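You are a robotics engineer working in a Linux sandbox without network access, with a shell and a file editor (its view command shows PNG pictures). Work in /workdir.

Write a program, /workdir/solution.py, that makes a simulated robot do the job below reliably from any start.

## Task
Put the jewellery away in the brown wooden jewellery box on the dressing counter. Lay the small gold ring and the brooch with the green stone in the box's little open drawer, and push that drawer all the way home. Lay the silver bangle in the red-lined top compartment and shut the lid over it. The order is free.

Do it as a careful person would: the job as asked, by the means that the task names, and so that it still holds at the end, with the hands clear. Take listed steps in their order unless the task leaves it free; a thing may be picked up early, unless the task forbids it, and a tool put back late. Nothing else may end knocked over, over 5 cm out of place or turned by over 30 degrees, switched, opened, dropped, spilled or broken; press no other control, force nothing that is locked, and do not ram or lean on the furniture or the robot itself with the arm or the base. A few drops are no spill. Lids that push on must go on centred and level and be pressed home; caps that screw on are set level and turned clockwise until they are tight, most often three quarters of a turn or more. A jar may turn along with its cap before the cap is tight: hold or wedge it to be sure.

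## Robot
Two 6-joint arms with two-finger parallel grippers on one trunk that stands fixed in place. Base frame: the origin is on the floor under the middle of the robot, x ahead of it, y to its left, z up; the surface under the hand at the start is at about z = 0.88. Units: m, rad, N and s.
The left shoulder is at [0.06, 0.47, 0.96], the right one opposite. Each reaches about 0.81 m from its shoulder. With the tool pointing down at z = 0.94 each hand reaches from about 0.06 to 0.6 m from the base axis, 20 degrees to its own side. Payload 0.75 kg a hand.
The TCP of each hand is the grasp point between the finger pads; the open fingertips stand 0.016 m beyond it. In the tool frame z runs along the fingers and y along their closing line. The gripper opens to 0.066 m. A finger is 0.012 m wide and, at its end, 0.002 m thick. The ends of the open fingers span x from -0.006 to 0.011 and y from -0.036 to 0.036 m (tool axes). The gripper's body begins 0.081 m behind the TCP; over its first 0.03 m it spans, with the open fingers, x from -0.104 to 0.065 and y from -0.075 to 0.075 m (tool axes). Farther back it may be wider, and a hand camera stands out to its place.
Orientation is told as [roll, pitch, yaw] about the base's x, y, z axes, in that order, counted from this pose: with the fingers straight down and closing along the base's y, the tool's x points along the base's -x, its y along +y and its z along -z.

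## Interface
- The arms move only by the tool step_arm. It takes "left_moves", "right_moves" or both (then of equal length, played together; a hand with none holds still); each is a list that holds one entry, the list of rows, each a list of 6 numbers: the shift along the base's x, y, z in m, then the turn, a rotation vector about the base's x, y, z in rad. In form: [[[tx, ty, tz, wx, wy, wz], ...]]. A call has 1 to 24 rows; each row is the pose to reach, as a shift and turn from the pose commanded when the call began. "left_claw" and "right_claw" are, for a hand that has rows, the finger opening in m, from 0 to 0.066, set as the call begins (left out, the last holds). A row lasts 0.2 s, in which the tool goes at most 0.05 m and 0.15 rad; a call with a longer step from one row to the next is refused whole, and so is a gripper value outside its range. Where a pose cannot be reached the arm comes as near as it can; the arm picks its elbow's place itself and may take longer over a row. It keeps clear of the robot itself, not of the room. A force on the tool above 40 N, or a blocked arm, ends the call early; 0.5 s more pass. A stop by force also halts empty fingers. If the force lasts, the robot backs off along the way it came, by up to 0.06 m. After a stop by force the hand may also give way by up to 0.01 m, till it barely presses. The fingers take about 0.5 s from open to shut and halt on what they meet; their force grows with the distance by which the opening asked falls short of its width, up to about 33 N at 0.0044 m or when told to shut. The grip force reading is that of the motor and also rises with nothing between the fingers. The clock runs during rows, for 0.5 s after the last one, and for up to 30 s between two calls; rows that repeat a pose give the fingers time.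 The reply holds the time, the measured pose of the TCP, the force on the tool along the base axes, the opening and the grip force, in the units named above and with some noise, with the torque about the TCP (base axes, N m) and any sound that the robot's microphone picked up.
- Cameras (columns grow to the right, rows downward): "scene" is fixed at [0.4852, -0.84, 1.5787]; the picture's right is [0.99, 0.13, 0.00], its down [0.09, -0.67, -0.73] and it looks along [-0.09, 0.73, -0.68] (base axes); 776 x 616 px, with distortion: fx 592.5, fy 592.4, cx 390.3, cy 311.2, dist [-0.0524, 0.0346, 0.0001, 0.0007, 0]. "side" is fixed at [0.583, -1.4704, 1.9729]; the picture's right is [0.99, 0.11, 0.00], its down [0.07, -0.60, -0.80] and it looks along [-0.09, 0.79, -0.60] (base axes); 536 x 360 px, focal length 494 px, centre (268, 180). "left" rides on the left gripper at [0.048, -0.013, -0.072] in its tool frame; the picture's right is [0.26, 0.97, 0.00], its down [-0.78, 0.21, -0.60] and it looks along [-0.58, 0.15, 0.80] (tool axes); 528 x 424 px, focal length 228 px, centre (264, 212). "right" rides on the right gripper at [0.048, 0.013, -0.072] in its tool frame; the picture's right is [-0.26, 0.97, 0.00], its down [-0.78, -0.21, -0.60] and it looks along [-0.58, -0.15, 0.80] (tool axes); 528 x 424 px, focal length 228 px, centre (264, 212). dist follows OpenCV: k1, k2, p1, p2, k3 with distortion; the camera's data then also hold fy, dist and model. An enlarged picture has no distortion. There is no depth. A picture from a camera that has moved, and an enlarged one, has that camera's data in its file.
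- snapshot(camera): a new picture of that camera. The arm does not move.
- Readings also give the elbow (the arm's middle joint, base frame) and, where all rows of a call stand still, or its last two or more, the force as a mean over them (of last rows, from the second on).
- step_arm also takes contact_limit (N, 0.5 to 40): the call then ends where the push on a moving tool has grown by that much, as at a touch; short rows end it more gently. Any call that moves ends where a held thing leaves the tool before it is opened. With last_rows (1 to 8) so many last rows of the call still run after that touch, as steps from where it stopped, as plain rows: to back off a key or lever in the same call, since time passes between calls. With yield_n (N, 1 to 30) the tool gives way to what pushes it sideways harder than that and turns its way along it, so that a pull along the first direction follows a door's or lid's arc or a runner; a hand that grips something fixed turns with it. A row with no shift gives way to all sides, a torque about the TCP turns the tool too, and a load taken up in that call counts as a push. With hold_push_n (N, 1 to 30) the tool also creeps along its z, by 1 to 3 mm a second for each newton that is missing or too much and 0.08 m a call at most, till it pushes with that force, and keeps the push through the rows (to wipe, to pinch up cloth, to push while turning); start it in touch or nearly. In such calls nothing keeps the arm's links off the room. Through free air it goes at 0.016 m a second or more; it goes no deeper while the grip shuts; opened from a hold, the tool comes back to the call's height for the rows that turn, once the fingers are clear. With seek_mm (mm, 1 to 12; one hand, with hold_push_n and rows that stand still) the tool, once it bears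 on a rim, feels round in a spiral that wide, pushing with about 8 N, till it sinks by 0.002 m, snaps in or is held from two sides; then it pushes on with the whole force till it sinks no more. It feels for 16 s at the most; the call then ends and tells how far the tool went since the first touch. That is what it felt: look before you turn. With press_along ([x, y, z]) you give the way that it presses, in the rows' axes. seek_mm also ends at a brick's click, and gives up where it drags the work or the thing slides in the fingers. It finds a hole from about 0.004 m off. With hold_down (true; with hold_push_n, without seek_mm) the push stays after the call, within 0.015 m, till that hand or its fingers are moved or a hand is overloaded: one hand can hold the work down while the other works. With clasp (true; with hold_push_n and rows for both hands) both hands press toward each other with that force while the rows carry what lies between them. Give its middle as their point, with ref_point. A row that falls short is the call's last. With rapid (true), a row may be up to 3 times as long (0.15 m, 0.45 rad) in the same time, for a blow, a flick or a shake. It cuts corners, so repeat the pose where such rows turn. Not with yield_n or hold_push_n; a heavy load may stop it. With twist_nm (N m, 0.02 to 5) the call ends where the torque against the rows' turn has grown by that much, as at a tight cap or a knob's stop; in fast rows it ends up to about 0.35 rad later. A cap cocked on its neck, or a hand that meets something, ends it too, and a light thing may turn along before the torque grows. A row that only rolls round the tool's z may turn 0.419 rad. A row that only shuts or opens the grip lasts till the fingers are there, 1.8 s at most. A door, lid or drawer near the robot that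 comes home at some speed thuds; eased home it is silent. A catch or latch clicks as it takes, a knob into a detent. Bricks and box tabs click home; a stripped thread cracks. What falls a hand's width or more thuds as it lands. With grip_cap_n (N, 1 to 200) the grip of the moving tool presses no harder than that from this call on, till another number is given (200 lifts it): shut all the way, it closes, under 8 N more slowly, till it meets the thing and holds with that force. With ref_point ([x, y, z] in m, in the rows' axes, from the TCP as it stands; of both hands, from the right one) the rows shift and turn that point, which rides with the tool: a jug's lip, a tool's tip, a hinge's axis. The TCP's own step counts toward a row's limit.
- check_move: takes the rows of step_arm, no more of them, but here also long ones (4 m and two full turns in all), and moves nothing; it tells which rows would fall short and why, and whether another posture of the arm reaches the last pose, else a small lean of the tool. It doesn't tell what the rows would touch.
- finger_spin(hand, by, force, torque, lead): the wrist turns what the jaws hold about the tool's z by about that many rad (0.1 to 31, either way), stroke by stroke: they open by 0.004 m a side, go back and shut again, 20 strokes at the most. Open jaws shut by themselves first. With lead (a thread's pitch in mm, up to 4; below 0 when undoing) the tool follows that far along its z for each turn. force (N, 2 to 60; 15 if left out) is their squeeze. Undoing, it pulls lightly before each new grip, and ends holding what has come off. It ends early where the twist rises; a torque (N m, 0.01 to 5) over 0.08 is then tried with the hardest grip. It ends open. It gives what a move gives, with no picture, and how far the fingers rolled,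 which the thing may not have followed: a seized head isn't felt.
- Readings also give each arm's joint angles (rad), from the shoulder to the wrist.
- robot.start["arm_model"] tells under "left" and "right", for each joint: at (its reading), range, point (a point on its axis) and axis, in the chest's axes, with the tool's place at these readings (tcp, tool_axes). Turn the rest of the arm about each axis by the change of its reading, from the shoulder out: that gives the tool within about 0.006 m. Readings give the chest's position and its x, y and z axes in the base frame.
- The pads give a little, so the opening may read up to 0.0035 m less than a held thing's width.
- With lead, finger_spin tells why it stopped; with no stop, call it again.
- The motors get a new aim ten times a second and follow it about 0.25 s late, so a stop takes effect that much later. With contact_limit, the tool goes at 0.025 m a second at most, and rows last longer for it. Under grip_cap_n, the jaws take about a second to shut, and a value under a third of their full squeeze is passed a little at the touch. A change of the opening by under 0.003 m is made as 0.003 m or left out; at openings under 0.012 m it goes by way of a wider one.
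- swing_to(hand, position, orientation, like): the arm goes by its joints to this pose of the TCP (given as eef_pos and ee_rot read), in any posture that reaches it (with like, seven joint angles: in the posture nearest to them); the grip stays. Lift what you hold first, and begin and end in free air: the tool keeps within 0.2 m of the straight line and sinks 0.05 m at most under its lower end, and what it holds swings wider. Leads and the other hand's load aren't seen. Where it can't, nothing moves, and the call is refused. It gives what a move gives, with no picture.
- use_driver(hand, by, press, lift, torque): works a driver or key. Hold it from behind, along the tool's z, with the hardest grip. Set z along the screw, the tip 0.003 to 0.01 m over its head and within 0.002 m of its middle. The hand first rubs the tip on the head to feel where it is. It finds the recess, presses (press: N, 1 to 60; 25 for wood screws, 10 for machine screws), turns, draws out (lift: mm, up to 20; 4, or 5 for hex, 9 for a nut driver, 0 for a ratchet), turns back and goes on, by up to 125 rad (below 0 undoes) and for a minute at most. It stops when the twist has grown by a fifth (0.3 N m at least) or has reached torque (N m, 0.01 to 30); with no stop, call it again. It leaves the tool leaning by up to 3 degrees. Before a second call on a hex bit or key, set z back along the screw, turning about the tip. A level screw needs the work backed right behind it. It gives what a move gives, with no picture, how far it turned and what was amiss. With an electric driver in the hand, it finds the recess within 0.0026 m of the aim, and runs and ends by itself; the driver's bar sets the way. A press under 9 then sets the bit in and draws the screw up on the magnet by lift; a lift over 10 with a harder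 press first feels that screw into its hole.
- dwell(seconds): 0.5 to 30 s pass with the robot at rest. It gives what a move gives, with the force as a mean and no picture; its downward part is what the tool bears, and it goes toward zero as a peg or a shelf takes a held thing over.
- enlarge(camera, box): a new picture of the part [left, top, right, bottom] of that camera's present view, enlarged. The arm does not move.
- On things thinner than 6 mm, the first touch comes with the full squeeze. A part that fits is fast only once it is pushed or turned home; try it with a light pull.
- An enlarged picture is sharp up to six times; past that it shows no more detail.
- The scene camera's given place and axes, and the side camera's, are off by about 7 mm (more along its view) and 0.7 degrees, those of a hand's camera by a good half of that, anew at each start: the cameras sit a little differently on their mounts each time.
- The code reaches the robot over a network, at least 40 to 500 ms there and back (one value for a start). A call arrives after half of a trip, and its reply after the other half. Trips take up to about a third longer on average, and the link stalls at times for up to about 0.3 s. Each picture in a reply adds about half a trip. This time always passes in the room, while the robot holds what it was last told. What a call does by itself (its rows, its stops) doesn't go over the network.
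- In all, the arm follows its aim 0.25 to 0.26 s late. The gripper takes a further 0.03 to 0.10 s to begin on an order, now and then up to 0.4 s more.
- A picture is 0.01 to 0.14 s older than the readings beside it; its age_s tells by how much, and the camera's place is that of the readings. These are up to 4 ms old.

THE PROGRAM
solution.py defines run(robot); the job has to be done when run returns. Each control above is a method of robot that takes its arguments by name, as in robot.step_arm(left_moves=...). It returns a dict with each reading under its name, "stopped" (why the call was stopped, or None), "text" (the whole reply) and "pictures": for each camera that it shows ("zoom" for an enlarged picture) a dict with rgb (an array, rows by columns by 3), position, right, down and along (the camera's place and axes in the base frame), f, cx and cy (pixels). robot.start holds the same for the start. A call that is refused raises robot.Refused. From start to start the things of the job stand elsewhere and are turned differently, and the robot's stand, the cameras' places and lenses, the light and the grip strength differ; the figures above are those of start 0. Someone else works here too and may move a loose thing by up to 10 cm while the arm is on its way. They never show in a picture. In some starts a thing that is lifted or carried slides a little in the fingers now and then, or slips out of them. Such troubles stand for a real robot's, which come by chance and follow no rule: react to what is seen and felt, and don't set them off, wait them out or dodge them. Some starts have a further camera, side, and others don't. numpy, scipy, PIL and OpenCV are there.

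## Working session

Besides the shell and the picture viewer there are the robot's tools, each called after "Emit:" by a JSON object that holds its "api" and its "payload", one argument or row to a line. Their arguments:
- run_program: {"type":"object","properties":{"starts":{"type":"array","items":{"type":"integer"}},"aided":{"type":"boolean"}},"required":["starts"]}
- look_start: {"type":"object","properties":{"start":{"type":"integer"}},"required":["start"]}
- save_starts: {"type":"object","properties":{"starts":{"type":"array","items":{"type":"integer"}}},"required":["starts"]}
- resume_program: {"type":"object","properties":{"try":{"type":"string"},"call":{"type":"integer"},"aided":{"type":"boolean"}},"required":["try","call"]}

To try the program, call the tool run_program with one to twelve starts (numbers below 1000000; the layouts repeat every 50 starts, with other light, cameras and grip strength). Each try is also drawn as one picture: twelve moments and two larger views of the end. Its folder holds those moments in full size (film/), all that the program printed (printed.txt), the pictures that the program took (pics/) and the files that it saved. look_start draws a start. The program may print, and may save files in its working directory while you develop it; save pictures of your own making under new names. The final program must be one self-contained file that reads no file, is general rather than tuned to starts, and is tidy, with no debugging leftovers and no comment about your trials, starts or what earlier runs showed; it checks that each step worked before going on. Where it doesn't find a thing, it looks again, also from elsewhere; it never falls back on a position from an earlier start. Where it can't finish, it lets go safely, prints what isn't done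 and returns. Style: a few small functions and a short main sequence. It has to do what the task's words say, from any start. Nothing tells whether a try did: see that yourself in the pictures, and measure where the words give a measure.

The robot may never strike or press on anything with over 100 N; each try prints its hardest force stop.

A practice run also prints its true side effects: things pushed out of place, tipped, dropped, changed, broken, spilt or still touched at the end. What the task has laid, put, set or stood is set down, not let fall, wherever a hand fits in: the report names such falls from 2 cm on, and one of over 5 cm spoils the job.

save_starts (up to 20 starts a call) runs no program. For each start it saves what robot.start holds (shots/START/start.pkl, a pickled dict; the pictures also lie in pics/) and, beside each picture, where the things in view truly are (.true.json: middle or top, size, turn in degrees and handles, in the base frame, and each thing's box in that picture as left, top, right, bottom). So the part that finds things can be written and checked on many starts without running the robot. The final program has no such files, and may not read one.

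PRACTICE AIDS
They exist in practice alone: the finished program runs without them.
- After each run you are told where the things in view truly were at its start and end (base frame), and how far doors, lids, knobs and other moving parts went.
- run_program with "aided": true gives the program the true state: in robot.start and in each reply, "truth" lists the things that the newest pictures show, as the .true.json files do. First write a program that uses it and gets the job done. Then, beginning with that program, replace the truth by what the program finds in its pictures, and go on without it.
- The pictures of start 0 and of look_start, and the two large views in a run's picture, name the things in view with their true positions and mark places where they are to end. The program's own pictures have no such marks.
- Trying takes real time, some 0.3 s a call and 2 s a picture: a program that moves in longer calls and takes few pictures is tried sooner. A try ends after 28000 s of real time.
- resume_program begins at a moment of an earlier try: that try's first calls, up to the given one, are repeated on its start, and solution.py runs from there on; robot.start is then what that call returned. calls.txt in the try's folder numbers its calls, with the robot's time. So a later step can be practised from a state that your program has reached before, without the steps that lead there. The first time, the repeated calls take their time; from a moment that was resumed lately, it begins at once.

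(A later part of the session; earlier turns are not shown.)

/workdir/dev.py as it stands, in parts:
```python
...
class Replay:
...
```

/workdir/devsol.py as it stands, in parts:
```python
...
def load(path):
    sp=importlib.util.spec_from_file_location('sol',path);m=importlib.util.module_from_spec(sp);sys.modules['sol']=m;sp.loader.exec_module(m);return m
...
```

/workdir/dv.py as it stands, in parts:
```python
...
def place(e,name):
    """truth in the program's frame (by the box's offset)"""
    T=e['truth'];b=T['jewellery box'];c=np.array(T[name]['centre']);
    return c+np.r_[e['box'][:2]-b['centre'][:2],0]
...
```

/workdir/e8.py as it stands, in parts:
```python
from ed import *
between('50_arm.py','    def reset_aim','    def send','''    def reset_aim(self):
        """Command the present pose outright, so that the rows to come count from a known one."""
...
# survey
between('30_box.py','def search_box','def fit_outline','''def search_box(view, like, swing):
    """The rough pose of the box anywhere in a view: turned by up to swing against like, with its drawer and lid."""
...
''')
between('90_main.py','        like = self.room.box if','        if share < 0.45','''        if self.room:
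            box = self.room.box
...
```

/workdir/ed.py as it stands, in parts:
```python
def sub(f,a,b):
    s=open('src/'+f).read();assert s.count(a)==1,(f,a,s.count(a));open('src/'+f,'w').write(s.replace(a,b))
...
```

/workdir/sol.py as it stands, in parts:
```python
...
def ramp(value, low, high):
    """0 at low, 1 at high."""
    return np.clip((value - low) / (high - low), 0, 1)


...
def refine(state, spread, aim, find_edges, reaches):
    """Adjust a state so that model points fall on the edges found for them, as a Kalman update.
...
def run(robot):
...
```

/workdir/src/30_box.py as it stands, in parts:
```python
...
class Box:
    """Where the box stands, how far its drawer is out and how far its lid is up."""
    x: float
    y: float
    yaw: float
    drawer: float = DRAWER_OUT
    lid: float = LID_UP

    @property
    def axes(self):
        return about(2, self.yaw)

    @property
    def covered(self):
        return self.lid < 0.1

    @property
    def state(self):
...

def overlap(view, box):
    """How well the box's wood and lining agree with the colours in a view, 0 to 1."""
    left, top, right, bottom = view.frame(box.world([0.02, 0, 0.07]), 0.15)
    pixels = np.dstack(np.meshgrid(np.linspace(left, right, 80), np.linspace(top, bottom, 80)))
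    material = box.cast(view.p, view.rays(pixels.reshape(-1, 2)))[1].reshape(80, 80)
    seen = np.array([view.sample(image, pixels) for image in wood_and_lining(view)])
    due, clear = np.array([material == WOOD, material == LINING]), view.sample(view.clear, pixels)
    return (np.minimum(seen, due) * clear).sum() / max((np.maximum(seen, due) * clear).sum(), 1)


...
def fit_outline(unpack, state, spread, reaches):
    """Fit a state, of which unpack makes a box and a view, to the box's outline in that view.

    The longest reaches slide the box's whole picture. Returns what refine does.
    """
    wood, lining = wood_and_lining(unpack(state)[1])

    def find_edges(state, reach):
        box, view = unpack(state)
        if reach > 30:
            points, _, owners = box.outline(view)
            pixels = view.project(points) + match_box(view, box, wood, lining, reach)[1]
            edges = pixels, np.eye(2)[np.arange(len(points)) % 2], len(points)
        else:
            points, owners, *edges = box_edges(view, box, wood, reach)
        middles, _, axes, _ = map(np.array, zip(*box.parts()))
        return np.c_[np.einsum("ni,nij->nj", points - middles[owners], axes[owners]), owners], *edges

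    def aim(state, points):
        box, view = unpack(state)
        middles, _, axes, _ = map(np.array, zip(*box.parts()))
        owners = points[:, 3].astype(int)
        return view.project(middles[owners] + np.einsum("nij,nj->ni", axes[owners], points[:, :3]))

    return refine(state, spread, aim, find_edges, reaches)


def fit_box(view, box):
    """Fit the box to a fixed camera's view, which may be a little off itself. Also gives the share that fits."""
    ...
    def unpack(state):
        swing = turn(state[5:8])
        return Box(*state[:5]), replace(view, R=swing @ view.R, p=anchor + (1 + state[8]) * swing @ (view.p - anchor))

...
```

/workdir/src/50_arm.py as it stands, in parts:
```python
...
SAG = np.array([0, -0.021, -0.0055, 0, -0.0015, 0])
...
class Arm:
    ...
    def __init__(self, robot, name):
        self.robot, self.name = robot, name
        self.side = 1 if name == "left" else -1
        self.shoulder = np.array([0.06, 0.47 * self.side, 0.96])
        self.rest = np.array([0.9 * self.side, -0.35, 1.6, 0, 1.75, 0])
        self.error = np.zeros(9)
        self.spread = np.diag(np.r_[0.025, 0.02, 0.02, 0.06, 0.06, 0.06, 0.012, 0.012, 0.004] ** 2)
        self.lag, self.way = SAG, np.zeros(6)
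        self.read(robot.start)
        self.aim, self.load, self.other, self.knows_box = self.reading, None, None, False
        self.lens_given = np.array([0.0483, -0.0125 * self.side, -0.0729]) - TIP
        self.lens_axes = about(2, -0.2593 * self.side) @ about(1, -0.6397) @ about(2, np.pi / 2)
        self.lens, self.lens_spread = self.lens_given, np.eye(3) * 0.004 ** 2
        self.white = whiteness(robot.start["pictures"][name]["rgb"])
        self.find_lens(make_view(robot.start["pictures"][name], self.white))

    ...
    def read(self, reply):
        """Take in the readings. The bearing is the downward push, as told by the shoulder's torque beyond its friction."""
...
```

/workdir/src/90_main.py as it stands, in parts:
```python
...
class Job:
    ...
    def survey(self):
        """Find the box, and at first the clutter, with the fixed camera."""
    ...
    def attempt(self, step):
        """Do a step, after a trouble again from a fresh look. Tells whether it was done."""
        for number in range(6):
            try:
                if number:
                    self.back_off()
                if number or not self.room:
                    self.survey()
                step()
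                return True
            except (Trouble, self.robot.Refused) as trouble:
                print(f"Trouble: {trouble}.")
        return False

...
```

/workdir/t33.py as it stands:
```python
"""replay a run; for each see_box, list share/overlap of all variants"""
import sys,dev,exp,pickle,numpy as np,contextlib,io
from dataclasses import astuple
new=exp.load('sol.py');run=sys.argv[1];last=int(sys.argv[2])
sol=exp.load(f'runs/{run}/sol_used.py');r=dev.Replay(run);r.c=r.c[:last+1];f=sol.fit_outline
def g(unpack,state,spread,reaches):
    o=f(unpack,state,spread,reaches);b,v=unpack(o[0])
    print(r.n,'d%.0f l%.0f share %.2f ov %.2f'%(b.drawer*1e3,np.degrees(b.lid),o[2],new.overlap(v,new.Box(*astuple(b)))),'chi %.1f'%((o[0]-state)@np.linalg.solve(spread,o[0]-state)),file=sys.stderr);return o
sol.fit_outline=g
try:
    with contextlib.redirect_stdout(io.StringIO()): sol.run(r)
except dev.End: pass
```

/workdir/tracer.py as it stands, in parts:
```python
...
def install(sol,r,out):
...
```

```bash
cd /workdir && cat ed.py && cat build.sh && python - <<'E'
from ed import *
sub('30_box.py','''    The longest reaches slide the box's whole picture. Returns what refine does.
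''','''    The longest reaches slide the box's whole picture. Returns what refine does; wrong colours lessen the share.
''')
sub('30_box.py','''    return refine(state, spread, aim, find_edges, reaches)


def fit_box''','''    state, spread, share = refine(state, spread, aim, find_edges, reaches)
    return state, spread, share * ramp(overlap(*unpack(state)), 0.1, 0.55)


def fit_box''')
sub('30_box.py','def overlap(view, box):','def overlap(box, view):')
sub('50_arm.py','''        self.error = np.zeros(9)
        self.spread = np.diag(np.r_[0.025, 0.02, 0.02, 0.06, 0.06, 0.06, 0.012, 0.012, 0.004] ** 2)
        self.lag, self.way = SAG, np.zeros(6)
        self.read(robot.start)
        self.aim, self.load, self.other, self.knows_box = self.reading, None, None, False
''','''        self.forget()
        self.read(robot.start)
        self.aim, self.way, self.load, self.other = self.reading, np.zeros(6), None, None
''')
sub('50_arm.py','''    @property
    def q(self):''','''    def forget(self):
        """Drop what was learnt of the readings' error: six joint angles and the base's place."""
        self.error, self.lag, self.knows_box = np.zeros(9), SAG, False
        self.spread = np.diag(np.r_[0.025, 0.02, 0.02, 0.06, 0.06, 0.06, 0.012, 0.012, 0.004] ** 2)

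    @property
    def q(self):''')
sub('90_main.py','''                    self.survey()
                step()''','''                    self.survey()
                if number in (2, 4):
                    for arm in self.arms:
                        arm.forget()
                step()''')
E
sh build.sh; sed -i 's/new.overlap(v,new.Box(\*astuple(b)))/new.overlap(new.Box(*astuple(b)),v)/' t33.py; cat t32.py | head -30; cat t31.py
```

```text
def sub(f,a,b):
    s=open('src/'+f).read();assert s.count(a)==1,(f,a,s.count(a));open('src/'+f,'w').write(s.replace(a,b))
def between(f,a,b,new):
    s=open('src/'+f).read();i=s.index(a);j=s.index(b,i);open('src/'+f,'w').write(s[:i]+new+s[j:])
cat src/[0-9]*.py > sol.py
from sol import *
import pickle,glob
from mont import mont
ims=[]
for f in sorted(glob.glob('data/insp_*.pkl')):
    o=[]
    for n,v,b,t in pickle.load(open(f,'rb')):
        v=View(*v);box=Box(*b)
        if t is None: continue
        sh=box if t<.03 else replace(box,x=box.world([.06,0,0])[0],y=box.world([.06,0,0])[1])
        m=drawer_by_knob(v,sh)+(t>.03)*.06;c=sh.local(v.p)-KNOB_END
        o.append('%.1f/f%.1f/k%.1f(%d)'%(t*1e3,box.drawer*1e3,m*1e3,np.degrees(np.arctan2(c[0],c[2]))))
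        if t<.03:
            y,x=np.meshgrid(np.arange(-.02,.02,.0002),np.arange(.03,-.025,-.0002));L=v.sample(v.layers,v.project(sh.world(KNOB_END+np.dstack([x,y,0*x]))))
            r=np.exp(L[...,1]);g=np.exp(-L[...,2]);k=np.exp(L[...,0])*3/(r+1+g);im=np.clip(np.dstack([k*g,k,k*r])-8,0,255).astype(np.uint8)
            for d,col in((t,(0,255,0)),(m,(0,0,255))): cv2.line(im,(0,int((.03-d)/.0002)),(50,int((.03-d)/.0002)),col)
            cv2.putText(im,o[-1],(2,14),0,.45,(255,0,0));ims.append(im)
    print(f[10:-4],*o)
cv2.imwrite('v/a.png',mont(ims,6))
"""collect inspection views (view, box, true drawer) from old runs"""
import sys,dev,exp,pickle,numpy as np,contextlib,io
from dataclasses import astuple
for run in sys.argv[1:]:
    sol=exp.load(f'runs/{run}/sol_used.py');r=dev.Replay(run);out=[];f=sol.Job.inspect_box
    def g(job,*a,**k):
        v=f(job,*a,**k);t=r.truth.get('jewellery box drawer',{}).get('now')
        out.append((r.n,astuple(v),astuple(job.room.box),t));return v
    sol.Job.inspect_box=g
    try:
        with contextlib.redirect_stdout(io.StringIO()): sol.run(r)
    except dev.End: pass
    pickle.dump(out,open(f'data/insp_{run}.pkl','wb'));print(run,len(out),flush=True)
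```

```bash
cd /workdir && cat > t34.py <<'E'
"""replay a run with the CURRENT sol.py as far as calls match; print trace"""
import sys,dev,exp,tracer,os
sol=exp.load('sol.py');r=dev.Replay(sys.argv[1]);r.c=r.c[:int(sys.argv[2])+1]
os.makedirs('/tmp/rp',exist_ok=True);os.chdir('/tmp/rp')
tracer.install(sol,r,sys.stdout)
try: sol.run(r)
except dev.End as e: print('end',e)
E
time python t34.py 016_start12 12 | grep -v ' mv ' | cut -c1-260
```

```text
  5   7.4 survey [365.4  13.9] yaw 26.7 drawer 58.7 lid 85.0 [0.78] T [361. -11.] 28.0 0.06 85.0
  6   7.4   cost look there 4.7
  9  16.3   see_box r [0.72, 0.0, 0.67, 0.01, 0.62, 0.05, 0.6, 0.08, 0.65, 0.15, 0.73] dtip [-2.1 11.3 15. ] [365.4  13.9] yaw 26.8 drawer 59.8 lid 84.8 T [361. -11.] 28.0 0.06 85.0
 12  24.9   cand bangle [(0.12, [508, -294, 882]), (0.05, [512, -353, 882])] T [ 510. -410.  888.]
 12  24.9   cand brooch [(0.96, [517, -297, 882])] T [ 502. -307.  887.]
 12  24.9   cand ring [(0.17, [540, -336, 882]), (0.08, [516, -291, 882])] T [ 525. -345.  887.]
end 13 enlarge
real	0m13.333s
user	0m10.977s
sys	0m0.386s
```

```bash
cd /workdir && cp devsol.py solution.py
```

```text
(no output)
```

Emit:
{"api": "run_program", "payload": {
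  "starts": [12,3,5,6,8,9,10,11,13,19],
  "aided": true
}}

```text
start 12: the program ran to its end; ended at 622 s after 364 calls; force stops 0; side effects: none; picture: runs/017_start12/film.png
truly, at the start (base frame, m): ring middle [0.525, -0.345, 0.887], turned 180.0 degrees; jewel box drawer top [0.417, 0.019, 0.891], turned 118.0 degrees; brooch middle [0.502, -0.307, 0.887], turned -160.0 degrees; jewellery box drawer middle [0.418, 0.02, 0.895], slid to 0.06 (shut 0.0, open 0.06); bangle middle [0.51, -0.41, 0.888], turned -180.0 degrees; jewel box top [0.361, -0.011, 0.919], turned 118.0 degrees; jewellery box lid middle [0.319, -0.034, 1.0], turned to 85.0 degrees (shut 0.0, open 85.0); jewellery box middle [0.361, -0.011, 0.914], turned 118.0 degrees; heated roller middle [0.52, 0.51, 0.91], turned -180.0 degrees; gel brush middle [0.472, -0.13, 0.888], turned -178.0 degrees; nail gel pot middle [0.54, -0.185, 0.891], turned 180.0 degrees; heated roller set switch middle [0.574, 0.501, 0.9], slid to -0.0 (shut 0.0, open 0.012); nail tip card middle [0.518, -0.09, 0.885], turned -90.0 degrees; heated roller middle [0.623, 0.465, 0.95], turned 180.0 degrees; heated roller middle [0.623, 0.517, 0.95], turned 180.0 degrees; heated roller middle [0.623, 0.413, 0.95], turned 180.0 degrees
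truly, at the end (base frame, m): ring middle [0.39, -0.019, 0.894], turned -159.0 degrees; jewel box drawer top [0.367, -0.006, 0.891], turned 118.0 degrees; brooch middle [0.37, 0.027, 0.894], turned 110.0 degrees; jewellery box drawer middle [0.368, -0.006, 0.895], slid to 0.0009 (shut 0.0, open 0.06); bangle middle [0.36, -0.01, 0.923], turned 135.0 degrees; jewel box top [0.363, -0.009, 0.919], turned 118.0 degrees; jewellery box lid middle [0.366, -0.007, 0.953], turned to -0.0 degrees (shut 0.0, open 85.0); toothpaste pump pump middle [0.515, -0.777, 1.027], slid to -0.0 (shut 0.0, open 0.012); rinse bowl middle [0.518, -0.595, 0.91], turned -180.0 degrees; heated roller middle [0.52, 0.51, 0.91], turned -180.0 degrees; hair dryer filter grille middle [0.51, 0.812, 0.924], turned to -0.0 degrees (shut 0.0, open 110.0); toothpaste pump middle [0.52, -0.78, 0.943], turned -120.0 degrees; night guard middle [0.532, -0.705, 0.885], turned -100.0 degrees
truly, parts that move: jewellery box drawer slides from 0 (shut) to 60 (open) mm: 60 at the start, 0.9 to 60 on the way, 0.9 at the end; jewellery box lid turns from 0 (shut) to 85 (open) degrees: 85 at the start, -0 to 85 on the way, -0 at the end; heated roller set switch slides from 0 (shut) to 12 (open) mm: -0 at the start, -0 to -0 on the way, -0 at the end; toothpaste pump pump slides from 0 (shut) to 12 (open) mm: -0 at the start, -0 to -0 on the way, -0 at the end; heated roller set lid turns from 0 (shut) to 95 (open) degrees: -0 at the start, -0 to -0 on the way, -0 at the end; straightener arm turns from 0 (shut) to 8 (open) degrees: -0 at the start, -0 to -0 on the way, -0 at the end; hair dryer filter grille turns from 0 (shut) to 110 (open) degrees: -0 at the start, -0 to -0 on the way, -0 at the end; wax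 warmer dial turns from 0 (shut) to 120 (open) degrees: 0 at the start, 0 to 0.1 on the way, 0.1 at the end
Trouble: something is in the left hand's way.
Trouble: the drawer or the lid is not home.
The jewellery is put away.

start 3: the program ran to its end; ended at 403 s after 204 calls; force stops 1, the hardest at 40 N; side effects: none; picture: runs/017_start3/film.png
truly, at the start (base frame, m): ring middle [0.575, -0.295, 0.887], turned 180.0 degrees; jewel box drawer top [0.29, 0.099, 0.891], turned -33.0 degrees; brooch middle [0.552, -0.257, 0.887], turned -160.0 degrees; jewellery box drawer middle [0.29, 0.099, 0.895], slid to 0.06 (shut 0.0, open 0.06); bangle middle [0.56, -0.36, 0.888], turned 180.0 degrees; jewel box top [0.325, 0.153, 0.919], turned -33.0 degrees; jewellery box lid middle [0.351, 0.193, 1.0], turned to 85.0 degrees (shut 0.0, open 85.0); jewellery box middle [0.325, 0.153, 0.914], turned -33.0 degrees; wax pot middle [0.565, 0.13, 0.908], turned -90.0 degrees; gel brush middle [0.522, -0.08, 0.888], turned -178.0 degrees; nail tip card middle [0.568, -0.04, 0.885], turned -90.0 degrees; wax warmer dial middle [0.622, 0.13, 0.91], turned to 0.0 degrees (shut 0.0, open 120.0); nail gel pot middle [0.59, -0.135, 0.891], turned 180.0 degrees
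truly, at the end (base frame, m): ring middle [0.302, 0.152, 0.894], turned -121.0 degrees; brooch middle [0.338, 0.12, 0.894], turned -74.0 degrees; jewellery box drawer middle [0.326, 0.15, 0.895], slid to 0.0 (shut 0.0, open 0.06); bangle middle [0.352, 0.143, 0.923], turned -113.0 degrees; jewel box top [0.328, 0.154, 0.919], turned -34.0 degrees; jewellery box lid middle [0.326, 0.152, 0.953], turned to -0.0 degrees (shut 0.0, open 85.0); toothpaste pump pump middle [0.565, -0.727, 1.027], slid to -0.0 (shut 0.0, open 0.012); toothpaste pump middle [0.57, -0.73, 0.943], turned -120.0 degrees
truly, parts that move: jewellery box drawer slides from 0 (shut) to 60 (open) mm: 60 at the start, -0 to 60 on the way, 0 at the end; jewellery box lid turns from 0 (shut) to 85 (open) degrees: 85 at the start, -0 to 85 on the way, -0 at the end; wax warmer dial turns from 0 (shut) to 120 (open) degrees: 0 at the start, 0 to 0 on the way, 0 at the end; toothpaste pump pump slides from 0 (shut) to 12 (open) mm: -0 at the start, -0 to -0 on the way, -0 at the end; wax warmer lid turns from 0 (shut) to 105 (open) degrees: -0 at the start, -0 to -0 on the way, -0 at the end; ultrasonic start button slides from 0 (shut) to 3 (open) mm: -0 at the start, -0 to -0 on the way, -0 at the end; ultrasonic cleaner lid turns from 0 (shut) to 105 (open) degrees: -0 at the start, -0 to -0 on the way, -0 at the end; nail lamp button slides from 0 (shut) to 3 (open) mm: -0 at the start, -0 to -0 on the way, -0 at the end
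Trouble: the right arm was stopped: stopped in row 1 (right hand): the force on the tool passed its limit at 40 N (the readings are from after the stop); the commanded pose is now the measured one.
The jewellery is put away.

start 5: the program ran to its end; ended at 452 s after 210 calls; force stops 0; side effects: none; picture: runs/017_start5/film.png
truly, at the start (base frame, m): ring middle [0.525, -0.345, 0.887], turned 180.0 degrees; jewel box drawer top [0.391, -0.069, 0.891], turned 90.0 degrees; brooch middle [0.502, -0.307, 0.887], turned -160.0 degrees; jewellery box drawer middle [0.392, -0.069, 0.895], slid to 0.06 (shut 0.0, open 0.06); bangle middle [0.51, -0.41, 0.888], turned -180.0 degrees; jewel box top [0.327, -0.069, 0.919], turned 90.0 degrees; jewellery box lid middle [0.279, -0.069, 1.0], turned to 85.0 degrees (shut 0.0, open 85.0); jewellery box middle [0.327, -0.069, 0.914], turned 90.0 degrees; heated roller middle [0.52, 0.51, 0.91], turned -180.0 degrees; gel brush middle [0.472, -0.13, 0.888], turned -178.0 degrees; nail gel pot middle [0.54, -0.185, 0.891], turned 180.0 degrees; heated roller set switch middle [0.574, 0.501, 0.9], slid to -0.0 (shut 0.0, open 0.012); heated roller middle [0.623, 0.465, 0.95], turned 180.0 degrees; trinket dish middle [0.51, -0.365, 0.887], turned -90.0 degrees; heated roller middle [0.623, 0.517, 0.95], turned 180.0 degrees; nail tip card middle [0.518, -0.09, 0.885], turned -90.0 degrees
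truly, at the end (base frame, m): ring middle [0.348, -0.05, 0.894], turned 64.0 degrees; jewel box drawer top [0.331, -0.07, 0.891], turned 90.0 degrees; brooch middle [0.348, -0.098, 0.894], turned -70.0 degrees; jewellery box drawer middle [0.332, -0.07, 0.895], slid to 0.0 (shut 0.0, open 0.06); bangle middle [0.325, -0.073, 0.923], turned -44.0 degrees; jewel box top [0.327, -0.07, 0.919], turned 90.0 degrees; jewellery box lid middle [0.33, -0.07, 0.953], turned to -0.0 degrees (shut 0.0, open 85.0); toothpaste pump pump middle [0.515, -0.777, 1.027], slid to -0.0 (shut 0.0, open 0.012); rinse bowl middle [0.518, -0.595, 0.91], turned -180.0 degrees; toothpaste pump middle [0.52, -0.78, 0.943], turned -120.0 degrees; heated roller middle [0.52, 0.51, 0.91], turned -180.0 degrees; hair dryer filter grille middle [0.51, 0.812, 0.924], turned to -0.0 degrees (shut 0.0, open 110.0); night guard middle [0.532, -0.705, 0.885], turned -100.0 degrees
truly, parts that move: jewellery box drawer slides from 0 (shut) to 60 (open) mm: 60 at the start, -0 to 60 on the way, 0 at the end; jewellery box lid turns from 0 (shut) to 85 (open) degrees: 85 at the start, -0 to 85 on the way, -0 at the end; heated roller set switch slides from 0 (shut) to 12 (open) mm: -0 at the start, -0 to -0 on the way, -0 at the end; toothpaste pump pump slides from 0 (shut) to 12 (open) mm: -0 at the start, -0 to -0 on the way, -0 at the end; heated roller set lid turns from 0 (shut) to 95 (open) degrees: -0 at the start, -0 to -0 on the way, -0 at the end; straightener arm turns from 0 (shut) to 8 (open) degrees: -0 at the start, -0 to -0 on the way, -0 at the end; hair dryer filter grille turns from 0 (shut) to 110 (open) degrees: -0 at the start, -0 to -0 on the way, -0 at the end; nail lamp button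 slides from 0 (shut) to 3 (open) mm: -0 at the start, -0 to -0 on the way, -0 at the end
Trouble: the drawer or the lid is not home.
The jewellery is put away.

start 6: the program ran to its end; ended at 278 s after 159 calls; force stops 0; side effects: none; picture: runs/017_start6/film.png
truly, at the start (base frame, m): ring middle [0.575, -0.345, 0.887], turned 180.0 degrees; jewel box drawer top [0.307, -0.013, 0.891], turned -61.0 degrees; brooch middle [0.552, -0.307, 0.887], turned -160.0 degrees; jewellery box drawer middle [0.307, -0.014, 0.895], slid to 0.06 (shut 0.0, open 0.06); bangle middle [0.56, -0.41, 0.888], turned 180.0 degrees; jewel box top [0.363, 0.018, 0.919], turned -61.0 degrees; jewellery box lid middle [0.405, 0.041, 1.0], turned to 85.0 degrees (shut 0.0, open 85.0); jewellery box middle [0.363, 0.018, 0.914], turned -61.0 degrees; gel brush middle [0.522, -0.13, 0.888], turned -178.0 degrees; heated roller middle [0.57, 0.51, 0.91], turned 180.0 degrees; nail gel pot middle [0.59, -0.185, 0.891], turned 180.0 degrees; nail tip card middle [0.568, -0.09, 0.885], turned -90.0 degrees; heated roller set switch middle [0.624, 0.501, 0.9], slid to -0.0 (shut 0.0, open 0.012); trinket dish middle [0.56, -0.365, 0.887], turned -90.0 degrees; face cloth middle [0.565, 0.27, 0.886], its own corners [[0.612, 0.371, 0.883], [0.61, 0.369, 0.889], [0.603, 0.173, 0.889], [0.608, 0.172, 0.883]], 54% lying open; heated roller middle [0.673, 0.465, 0.95], turned 180.0 degrees
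truly, at the end (base frame, m): ring middle [0.33, 0.038, 0.894], turned -104.0 degrees; jewel box drawer top [0.36, 0.017, 0.891], turned -61.0 degrees; brooch middle [0.358, -0.016, 0.894], turned -114.0 degrees; jewellery box drawer middle [0.36, 0.016, 0.895], slid to 0.0 (shut 0.0, open 0.06); bangle middle [0.378, -0.005, 0.923], turned -126.0 degrees; jewel box top [0.364, 0.019, 0.919], turned -61.0 degrees; jewellery box lid middle [0.361, 0.017, 0.953], turned to -0.0 degrees (shut 0.0, open 85.0)
truly, parts that move: jewellery box drawer slides from 0 (shut) to 60 (open) mm: 60 at the start, -0 to 60 on the way, 0 at the end; jewellery box lid turns from 0 (shut) to 85 (open) degrees: 85 at the start, -0 to 85 on the way, -0 at the end; heated roller set switch slides from 0 (shut) to 12 (open) mm: -0 at the start, -0 to -0 on the way, -0 at the end; straightener arm turns from 0 (shut) to 8 (open) degrees: -0 at the start, -0 to -0 on the way, -0 at the end; heated roller set lid turns from 0 (shut) to 95 (open) degrees: -0 at the start, -0 to -0 on the way, -0 at the end; wax warmer dial turns from 0 (shut) to 120 (open) degrees: 0 at the start, 0 to 0 on the way, 0 at the end; nail lamp button slides from 0 (shut) to 3 (open) mm: -0 at the start, -0 to -0 on the way, -0 at the end; wax warmer lid turns from 0 (shut) to 105 (open) degrees: -0 at the start, -0 to -0 on the way, -0 at the end
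The jewellery is put away.

start 8: the program ran to its end; ended at 342 s after 200 calls; force stops 0; side effects: none; picture: runs/017_start8/film.png
truly, at the start (base frame, m): ring middle [0.525, -0.345, 0.887], turned 180.0 degrees; jewel box drawer top [0.229, 0.055, 0.891], turned -100.0 degrees; brooch middle [0.502, -0.307, 0.887], turned -160.0 degrees; jewellery box drawer middle [0.228, 0.056, 0.895], slid to 0.06 (shut 0.0, open 0.06); bangle middle [0.51, -0.41, 0.888], turned 180.0 degrees; jewel box top [0.292, 0.044, 0.919], turned -100.0 degrees; jewellery box lid middle [0.339, 0.035, 1.0], turned to 85.0 degrees (shut 0.0, open 85.0); gel brush middle [0.472, -0.13, 0.888], turned -178.0 degrees; heated roller middle [0.52, 0.51, 0.91], turned 180.0 degrees; jewellery box middle [0.292, 0.044, 0.914], turned -100.0 degrees; nail gel pot middle [0.54, -0.185, 0.891], turned 180.0 degrees; nail tip card middle [0.518, -0.09, 0.885], turned -90.0 degrees; heated roller set switch middle [0.574, 0.501, 0.9], slid to -0.0 (shut 0.0, open 0.012); nail lamp button middle [0.64, -0.17, 0.969], slid to -0.0 (shut 0.0, open 0.003); trinket dish middle [0.51, -0.365, 0.887], turned -90.0 degrees; heated roller middle [0.623, 0.465, 0.95], turned 180.0 degrees
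truly, at the end (base frame, m): ring middle [0.287, 0.066, 0.894], turned -158.0 degrees; jewel box drawer top [0.29, 0.044, 0.891], turned -99.0 degrees; brooch middle [0.279, 0.018, 0.894], turned -147.0 degrees; jewellery box drawer middle [0.289, 0.044, 0.895], slid to 0.0 (shut 0.0, open 0.06); bangle middle [0.29, 0.017, 0.923], turned -140.0 degrees; jewel box top [0.294, 0.043, 0.919], turned -99.0 degrees; jewellery box lid middle [0.291, 0.044, 0.953], turned to -0.0 degrees (shut 0.0, open 85.0); toothpaste pump pump middle [0.515, -0.777, 1.027], slid to -0.0 (shut 0.0, open 0.012); rinse bowl middle [0.518, -0.595, 0.91], turned 180.0 degrees; toothpaste pump middle [0.52, -0.78, 0.943], turned -120.0 degrees; heated roller middle [0.52, 0.51, 0.91], turned 180.0 degrees; night guard middle [0.532, -0.706, 0.885], turned -100.0 degrees; hair dryer filter grille middle [0.51, 0.812, 0.924], turned to -0.0 degrees (shut 0.0, open 110.0)
truly, parts that move: jewellery box drawer slides from 0 (shut) to 60 (open) mm: 60 at the start, -0 to 60 on the way, 0 at the end; jewellery box lid turns from 0 (shut) to 85 (open) degrees: 85 at the start, -0 to 85 on the way, -0 at the end; heated roller set switch slides from 0 (shut) to 12 (open) mm: -0 at the start, -0 to -0 on the way, -0 at the end; nail lamp button slides from 0 (shut) to 3 (open) mm: -0 at the start, -0 to -0 on the way, -0 at the end; toothpaste pump pump slides from 0 (shut) to 12 (open) mm: -0 at the start, -0 to -0 on the way, -0 at the end; heated roller set lid turns from 0 (shut) to 95 (open) degrees: -0 at the start, -0 to -0 on the way, -0 at the end; straightener arm turns from 0 (shut) to 8 (open) degrees: -0 at the start, -0 to -0 on the way, -0 at the end; hair dryer filter grille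 turns from 0 (shut) to 110 (open) degrees: -0 at the start, -0 to -0 on the way, -0 at the end
Trouble: the ring is not where it was.
The jewellery is put away.

start 9: the program ran to its end; ended at 551 s after 295 calls; force stops 1, the hardest at 40 N; side effects: none; picture: runs/017_start9/film.png
truly, at the start (base frame, m): ring middle [0.575, -0.295, 0.887], turned 180.0 degrees; jewel box drawer top [0.356, 0.171, 0.891], turned -56.0 degrees; brooch middle [0.552, -0.257, 0.887], turned -160.0 degrees; jewellery box drawer middle [0.356, 0.171, 0.895], slid to 0.06 (shut 0.0, open 0.06); bangle middle [0.56, -0.36, 0.888], turned -180.0 degrees; jewel box top [0.409, 0.207, 0.919], turned -56.0 degrees; jewellery box lid middle [0.449, 0.234, 1.0], turned to 85.0 degrees (shut 0.0, open 85.0); jewellery box middle [0.409, 0.207, 0.914], turned -56.0 degrees; rinse bowl middle [0.568, -0.545, 0.91], turned -180.0 degrees; toothpaste pump pump middle [0.565, -0.727, 1.027], slid to -0.0 (shut 0.0, open 0.012); wax pot middle [0.565, 0.13, 0.908], turned -90.0 degrees; trinket dish middle [0.56, -0.315, 0.887], turned -90.0 degrees; ultrasonic start button middle [0.634, -0.335, 0.918], slid to -0.0 (shut 0.0, open 0.003); toothpaste pump middle [0.57, -0.73, 0.943], turned -120.0 degrees; night guard middle [0.582, -0.655, 0.885], turned -100.0 degrees; wax warmer dial middle [0.622, 0.13, 0.91], turned to 0.0 degrees (shut 0.0, open 120.0)
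truly, at the end (base frame, m): ring middle [0.387, 0.217, 0.894], turned -144.0 degrees; jewel box drawer top [0.411, 0.208, 0.891], turned -57.0 degrees; brooch middle [0.418, 0.177, 0.894], turned -42.0 degrees; jewellery box drawer middle [0.41, 0.208, 0.895], slid to 0.0 (shut 0.0, open 0.06); bangle middle [0.427, 0.191, 0.923], turned -102.0 degrees; jewel box top [0.414, 0.21, 0.919], turned -57.0 degrees; jewellery box lid middle [0.411, 0.209, 0.953], turned to -0.0 degrees (shut 0.0, open 85.0); toothpaste pump pump middle [0.565, -0.727, 1.027], slid to -0.0 (shut 0.0, open 0.012)
truly, parts that move: jewellery box drawer slides from 0 (shut) to 60 (open) mm: 60 at the start, -0 to 60 on the way, 0 at the end; jewellery box lid turns from 0 (shut) to 85 (open) degrees: 85 at the start, -0 to 85 on the way, -0 at the end; toothpaste pump pump slides from 0 (shut) to 12 (open) mm: -0 at the start, -0 to -0 on the way, -0 at the end; ultrasonic start button slides from 0 (shut) to 3 (open) mm: -0 at the start, -0 to -0 on the way, -0 at the end; wax warmer dial turns from 0 (shut) to 120 (open) degrees: 0 at the start, 0 to 0 on the way, 0 at the end; wax warmer lid turns from 0 (shut) to 105 (open) degrees: -0 at the start, -0 to -0 on the way, -0 at the end; ultrasonic cleaner lid turns from 0 (shut) to 105 (open) degrees: -0 at the start, -0 to -0 on the way, -0 at the end; nail lamp button slides from 0 (shut) to 3 (open) mm: -0 at the start, -0 to -0 on the way, -0 at the end
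Trouble: the brooch is not where it was.
Trouble: the right arm was stopped: stopped in row 1 (right hand): the force on the tool passed its limit at 40 N (the readings are from after the stop); the commanded pose is now the measured one.
The jewellery is put away.

start 10: the program ran to its end; ended at 409 s after 285 calls; force stops 0; side effects: none; picture: runs/017_start10/film.png
truly, at the start (base frame, m): ring middle [0.525, -0.145, 0.887], turned 180.0 degrees; jewel box drawer top [0.355, 0.149, 0.891], turned 96.0 degrees; brooch middle [0.502, -0.107, 0.887], turned -160.0 degrees; jewellery box drawer middle [0.355, 0.149, 0.895], slid to 0.06 (shut 0.0, open 0.06); bangle middle [0.51, -0.21, 0.888], turned 180.0 degrees; jewel box top [0.291, 0.143, 0.919], turned 96.0 degrees; jewellery box lid middle [0.243, 0.138, 1.0], turned to 85.0 degrees (shut 0.0, open 85.0); jewellery box middle [0.291, 0.143, 0.914], turned 96.0 degrees; gel brush middle [0.472, 0.07, 0.888], turned -178.0 degrees; trinket dish middle [0.51, -0.165, 0.887], turned -90.0 degrees; nail gel pot middle [0.54, 0.015, 0.891], turned 180.0 degrees; nail tip card middle [0.518, 0.11, 0.885], turned -90.0 degrees; wax pot middle [0.515, 0.28, 0.908], turned -90.0 degrees; ultrasonic start button middle [0.583, -0.185, 0.918], slid to -0.0 (shut 0.0, open 0.003); ultrasonic cleaner lid middle [0.655, -0.165, 0.993], turned to -0.0 degrees (shut 0.0, open 105.0); nail lamp button middle [0.64, 0.03, 0.969], slid to -0.0 (shut 0.0, open 0.003)
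truly, at the end (base frame, m): ring middle [0.31, 0.117, 0.894], turned -158.0 degrees; jewel box drawer top [0.294, 0.145, 0.891], turned 96.0 degrees; brooch middle [0.297, 0.174, 0.894], turned 154.0 degrees; jewellery box drawer middle [0.294, 0.145, 0.895], slid to 0.0 (shut 0.0, open 0.06); bangle middle [0.29, 0.121, 0.923], turned 155.0 degrees; jewel box top [0.29, 0.145, 0.919], turned 96.0 degrees; jewellery box lid middle [0.293, 0.145, 0.953], turned to -0.0 degrees (shut 0.0, open 85.0); toothpaste pump pump middle [0.515, -0.577, 1.027], slid to -0.0 (shut 0.0, open 0.012); toothpaste pump middle [0.52, -0.58, 0.943], turned -120.0 degrees; heated roller middle [0.52, 0.71, 0.91], turned 180.0 degrees; face cloth middle [0.515, 0.47, 0.886], its own corners [[0.562, 0.571, 0.883], [0.56, 0.569, 0.889], [0.553, 0.373, 0.889], [0.558, 0.372, 0.883]], 54% lying open; night guard middle [0.532, -0.506, 0.885], turned -100.0 degrees
truly, parts that move: jewellery box drawer slides from 0 (shut) to 60 (open) mm: 60 at the start, -0 to 60 on the way, 0 at the end; jewellery box lid turns from 0 (shut) to 85 (open) degrees: 85 at the start, -0 to 85 on the way, -0 at the end; ultrasonic start button slides from 0 (shut) to 3 (open) mm: -0 at the start, -0 to -0 on the way, -0 at the end; ultrasonic cleaner lid turns from 0 (shut) to 105 (open) degrees: -0 at the start, -0 to -0 on the way, -0 at the end; nail lamp button slides from 0 (shut) to 3 (open) mm: -0 at the start, -0 to -0 on the way, -0 at the end; toothpaste pump pump slides from 0 (shut) to 12 (open) mm: -0 at the start, -0 to -0 on the way, -0 at the end; wax warmer dial turns from 0 (shut) to 120 (open) degrees: 0 at the start, 0 to 0 on the way, 0 at the end; water flosser dial turns from 0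 (shut) to 120 (open) degrees: 0 at the start, 0 to 0 on the way, 0 at the end
The jewellery is put away.

start 11: the program ran to its end; ended at 406 s after 267 calls; force stops 0; side effects: none; picture: runs/017_start11/film.png
truly, at the start (base frame, m): ring middle [0.525, -0.345, 0.887], turned 180.0 degrees; jewel box drawer top [0.387, 0.079, 0.891], turned 135.0 degrees; brooch middle [0.502, -0.307, 0.887], turned -160.0 degrees; jewellery box drawer middle [0.388, 0.079, 0.895], slid to 0.06 (shut 0.0, open 0.06); bangle middle [0.51, -0.41, 0.888], turned 180.0 degrees; jewel box top [0.342, 0.034, 0.919], turned 135.0 degrees; jewellery box lid middle [0.308, 0.0, 1.0], turned to 85.0 degrees (shut 0.0, open 85.0); jewellery box middle [0.342, 0.034, 0.914], turned 135.0 degrees; gel brush middle [0.472, -0.13, 0.888], turned -178.0 degrees; wax pot middle [0.515, 0.08, 0.908], turned -90.0 degrees; nail gel pot middle [0.54, -0.185, 0.891], turned 180.0 degrees; nail tip card middle [0.518, -0.09, 0.885], turned -90.0 degrees; trinket dish middle [0.51, -0.365, 0.887], turned -90.0 degrees; wax warmer dial middle [0.572, 0.08, 0.91], turned to 0.0 degrees (shut 0.0, open 120.0); nail lamp button middle [0.64, -0.17, 0.969], slid to -0.0 (shut 0.0, open 0.003); face cloth middle [0.515, 0.27, 0.886], its own corners [[0.562, 0.371, 0.883], [0.56, 0.369, 0.889], [0.553, 0.173, 0.889], [0.558, 0.172, 0.883]], 54% lying open
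truly, at the end (base frame, m): ring middle [0.34, 0.06, 0.894], turned -129.0 degrees; jewel box drawer top [0.345, 0.037, 0.891], turned 135.0 degrees; brooch middle [0.375, 0.028, 0.894], turned -115.0 degrees; jewellery box drawer middle [0.345, 0.037, 0.895], slid to 0.0 (shut 0.0, open 0.06); bangle middle [0.352, 0.017, 0.923], turned 163.0 degrees; jewel box top [0.342, 0.034, 0.919], turned 135.0 degrees; jewellery box lid middle [0.344, 0.036, 0.953], turned to -0.0 degrees (shut 0.0, open 85.0); toothpaste pump pump middle [0.515, -0.777, 1.027], slid to -0.0 (shut 0.0, open 0.012); rinse bowl middle [0.518, -0.595, 0.91], turned 180.0 degrees; toothpaste pump middle [0.52, -0.78, 0.943], turned -120.0 degrees; heated roller middle [0.52, 0.51, 0.91], turned 180.0 degrees; hair dryer filter grille middle [0.51, 0.812, 0.924], turned to -0.0 degrees (shut 0.0, open 110.0); night guard middle [0.532, -0.706, 0.885], turned -100.0 degrees
truly, parts that move: jewellery box drawer slides from 0 (shut) to 60 (open) mm: 60 at the start, -0 to 60 on the way, 0 at the end; jewellery box lid turns from 0 (shut) to 85 (open) degrees: 85 at the start, -0 to 85 on the way, -0 at the end; wax warmer dial turns from 0 (shut) to 120 (open) degrees: 0 at the start, 0 to 0 on the way, 0 at the end; nail lamp button slides from 0 (shut) to 3 (open) mm: -0 at the start, -0 to -0 on the way, -0 at the end; toothpaste pump pump slides from 0 (shut) to 12 (open) mm: -0 at the start, -0 to -0 on the way, -0 at the end; wax warmer lid turns from 0 (shut) to 105 (open) degrees: -0 at the start, -0 to -0 on the way, -0 at the end; hair dryer filter grille turns from 0 (shut) to 110 (open) degrees: -0 at the start, -0 to -0 on the way, -0 at the end; ultrasonic start button slides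 from 0 (shut) to 3 (open) mm: -0 at the start, -0 to -0 on the way, -0 at the end
The jewellery is put away.

start 13: the program ran to its end; ended at 500 s after 300 calls; force stops 0; side effects: none; picture: runs/017_start13/film.png
truly, at the start (base frame, m): ring middle [0.525, -0.395, 0.887], turned 180.0 degrees; jewel box drawer top [0.336, 0.014, 0.891], turned 154.0 degrees; brooch middle [0.502, -0.357, 0.887], turned -160.0 degrees; jewellery box drawer middle [0.336, 0.014, 0.895], slid to 0.06 (shut 0.0, open 0.06); bangle middle [0.51, -0.46, 0.888], turned -180.0 degrees; jewel box top [0.308, -0.044, 0.919], turned 154.0 degrees; jewellery box lid middle [0.287, -0.087, 1.0], turned to 85.0 degrees (shut 0.0, open 85.0); jewellery box middle [0.308, -0.044, 0.914], turned 154.0 degrees; heated roller middle [0.52, 0.46, 0.91], turned -180.0 degrees; gel brush middle [0.472, -0.18, 0.888], turned -178.0 degrees; nail gel pot middle [0.54, -0.235, 0.891], turned 180.0 degrees; nail tip card middle [0.518, -0.14, 0.885], turned -90.0 degrees; heated roller middle [0.623, 0.467, 0.95], turned 180.0 degrees; straightener arm middle [0.585, 0.59, 0.926], turned to -0.0 degrees (shut 0.0, open 8.0); heated roller middle [0.623, 0.415, 0.95], turned 180.0 degrees; heated roller middle [0.623, 0.363, 0.95], turned 180.0 degrees
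truly, at the end (base frame, m): ring middle [0.339, -0.045, 0.894], turned 168.0 degrees; brooch middle [0.288, -0.017, 0.894], turned -160.0 degrees; jewellery box drawer middle [0.31, -0.04, 0.895], slid to 0.0 (shut 0.0, open 0.06); bangle middle [0.305, -0.045, 0.923], turned -111.0 degrees; jewel box top [0.308, -0.044, 0.919], turned 154.0 degrees; jewellery box lid middle [0.31, -0.041, 0.953], turned to -0.0 degrees (shut 0.0, open 85.0); toothpaste pump pump middle [0.515, -0.827, 1.027], slid to -0.0 (shut 0.0, open 0.012); rinse bowl middle [0.518, -0.645, 0.91], turned -180.0 degrees; hair dryer filter grille middle [0.51, 0.762, 0.924], turned to -0.0 degrees (shut 0.0, open 110.0); heated roller middle [0.52, 0.46, 0.91], turned -180.0 degrees; toothpaste pump middle [0.52, -0.83, 0.943], turned -120.0 degrees
truly, parts that move: jewellery box drawer slides from 0 (shut) to 60 (open) mm: 60 at the start, -0 to 60 on the way, 0 at the end; jewellery box lid turns from 0 (shut) to 85 (open) degrees: 85 at the start, -0 to 85 on the way, -0 at the end; straightener arm turns from 0 (shut) to 8 (open) degrees: -0 at the start, -0 to -0 on the way, -0 at the end; toothpaste pump pump slides from 0 (shut) to 12 (open) mm: -0 at the start, -0 to -0 on the way, -0 at the end; heated roller set lid turns from 0 (shut) to 95 (open) degrees: -0 at the start, -0 to -0 on the way, -0 at the end; hair dryer filter grille turns from 0 (shut) to 110 (open) degrees: -0 at the start, -0 to -0 on the way, -0 at the end; wax warmer dial turns from 0 (shut) to 120 (open) degrees: 0 at the start, 0 to 0 on the way, 0 at the end; wax warmer lid turns from 0 (shut) to 105 (open) degrees: -0 at the start, -0 to -0 on the way, -0 at the end
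Trouble: the ring is not where it was.
The jewellery is put away.

start 19: the program ran to its end; ended at 459 s after 252 calls; force stops 0; side effects: none; picture: runs/017_start19/film.png
truly, at the start (base frame, m): ring middle [0.525, -0.145, 0.887], turned 180.0 degrees; jewel box drawer top [0.381, 0.159, 0.891], turned 77.0 degrees; brooch middle [0.502, -0.107, 0.887], turned -160.0 degrees; jewellery box drawer middle [0.382, 0.159, 0.895], slid to 0.06 (shut 0.0, open 0.06); bangle middle [0.51, -0.21, 0.888], turned -180.0 degrees; jewel box top [0.319, 0.173, 0.919], turned 77.0 degrees; jewellery box lid middle [0.272, 0.184, 1.0], turned to 85.0 degrees (shut 0.0, open 85.0); jewellery box middle [0.319, 0.173, 0.914], turned 77.0 degrees; toothpaste pump pump middle [0.515, -0.577, 1.027], slid to -0.0 (shut 0.0, open 0.012); gel brush middle [0.472, 0.07, 0.888], turned -178.0 degrees; toothpaste pump middle [0.52, -0.58, 0.943], turned -120.0 degrees; wax pot middle [0.515, 0.28, 0.908], turned -90.0 degrees; rinse bowl middle [0.518, -0.395, 0.91], turned -180.0 degrees; nail tip card middle [0.518, 0.11, 0.885], turned -90.0 degrees; night guard middle [0.532, -0.505, 0.885], turned -100.0 degrees; wax warmer dial middle [0.572, 0.28, 0.91], turned to 0.0 degrees (shut 0.0, open 120.0)
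truly, at the end (base frame, m): ring middle [0.336, 0.192, 0.894], turned -163.0 degrees; jewel box drawer top [0.32, 0.174, 0.891], turned 79.0 degrees; brooch middle [0.329, 0.144, 0.894], turned -109.0 degrees; jewellery box drawer middle [0.321, 0.174, 0.895], slid to 0.0 (shut 0.0, open 0.06); bangle middle [0.319, 0.199, 0.923], turned 180.0 degrees; jewel box top [0.316, 0.175, 0.919], turned 79.0 degrees; jewellery box lid middle [0.319, 0.174, 0.953], turned to -0.0 degrees (shut 0.0, open 85.0); toothpaste pump pump middle [0.515, -0.577, 1.027], slid to -0.0 (shut 0.0, open 0.012); toothpaste pump middle [0.52, -0.58, 0.943], turned -120.0 degrees; heated roller middle [0.52, 0.71, 0.91], turned -180.0 degrees; face cloth middle [0.514, 0.47, 0.886], its own corners [[0.561, 0.571, 0.883], [0.56, 0.57, 0.889], [0.552, 0.373, 0.889], [0.558, 0.372, 0.883]], 54% lying open
truly, parts that move: jewellery box drawer slides from 0 (shut) to 60 (open) mm: 60 at the start, -0 to 60 on the way, 0 at the end; jewellery box lid turns from 0 (shut) to 85 (open) degrees: 85 at the start, -0 to 85 on the way, -0 at the end; toothpaste pump pump slides from 0 (shut) to 12 (open) mm: -0 at the start, -0 to -0 on the way, -0 at the end; wax warmer dial turns from 0 (shut) to 120 (open) degrees: 0 at the start, 0 to 0 on the way, 0 at the end; wax warmer lid turns from 0 (shut) to 105 (open) degrees: -0 at the start, -0 to -0 on the way, -0 at the end; nail lamp button slides from 0 (shut) to 3 (open) mm: -0 at the start, -0 to -0 on the way, -0 at the end; ultrasonic start button slides from 0 (shut) to 3 (open) mm: -0 at the start, -0 to -0 on the way, -0 at the end; ultrasonic cleaner lid turns from 0 (shut) to 105 (open) degrees: -0 at the start, -0 to -0 on the way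, -0 at the end
The jewellery is put away.
```

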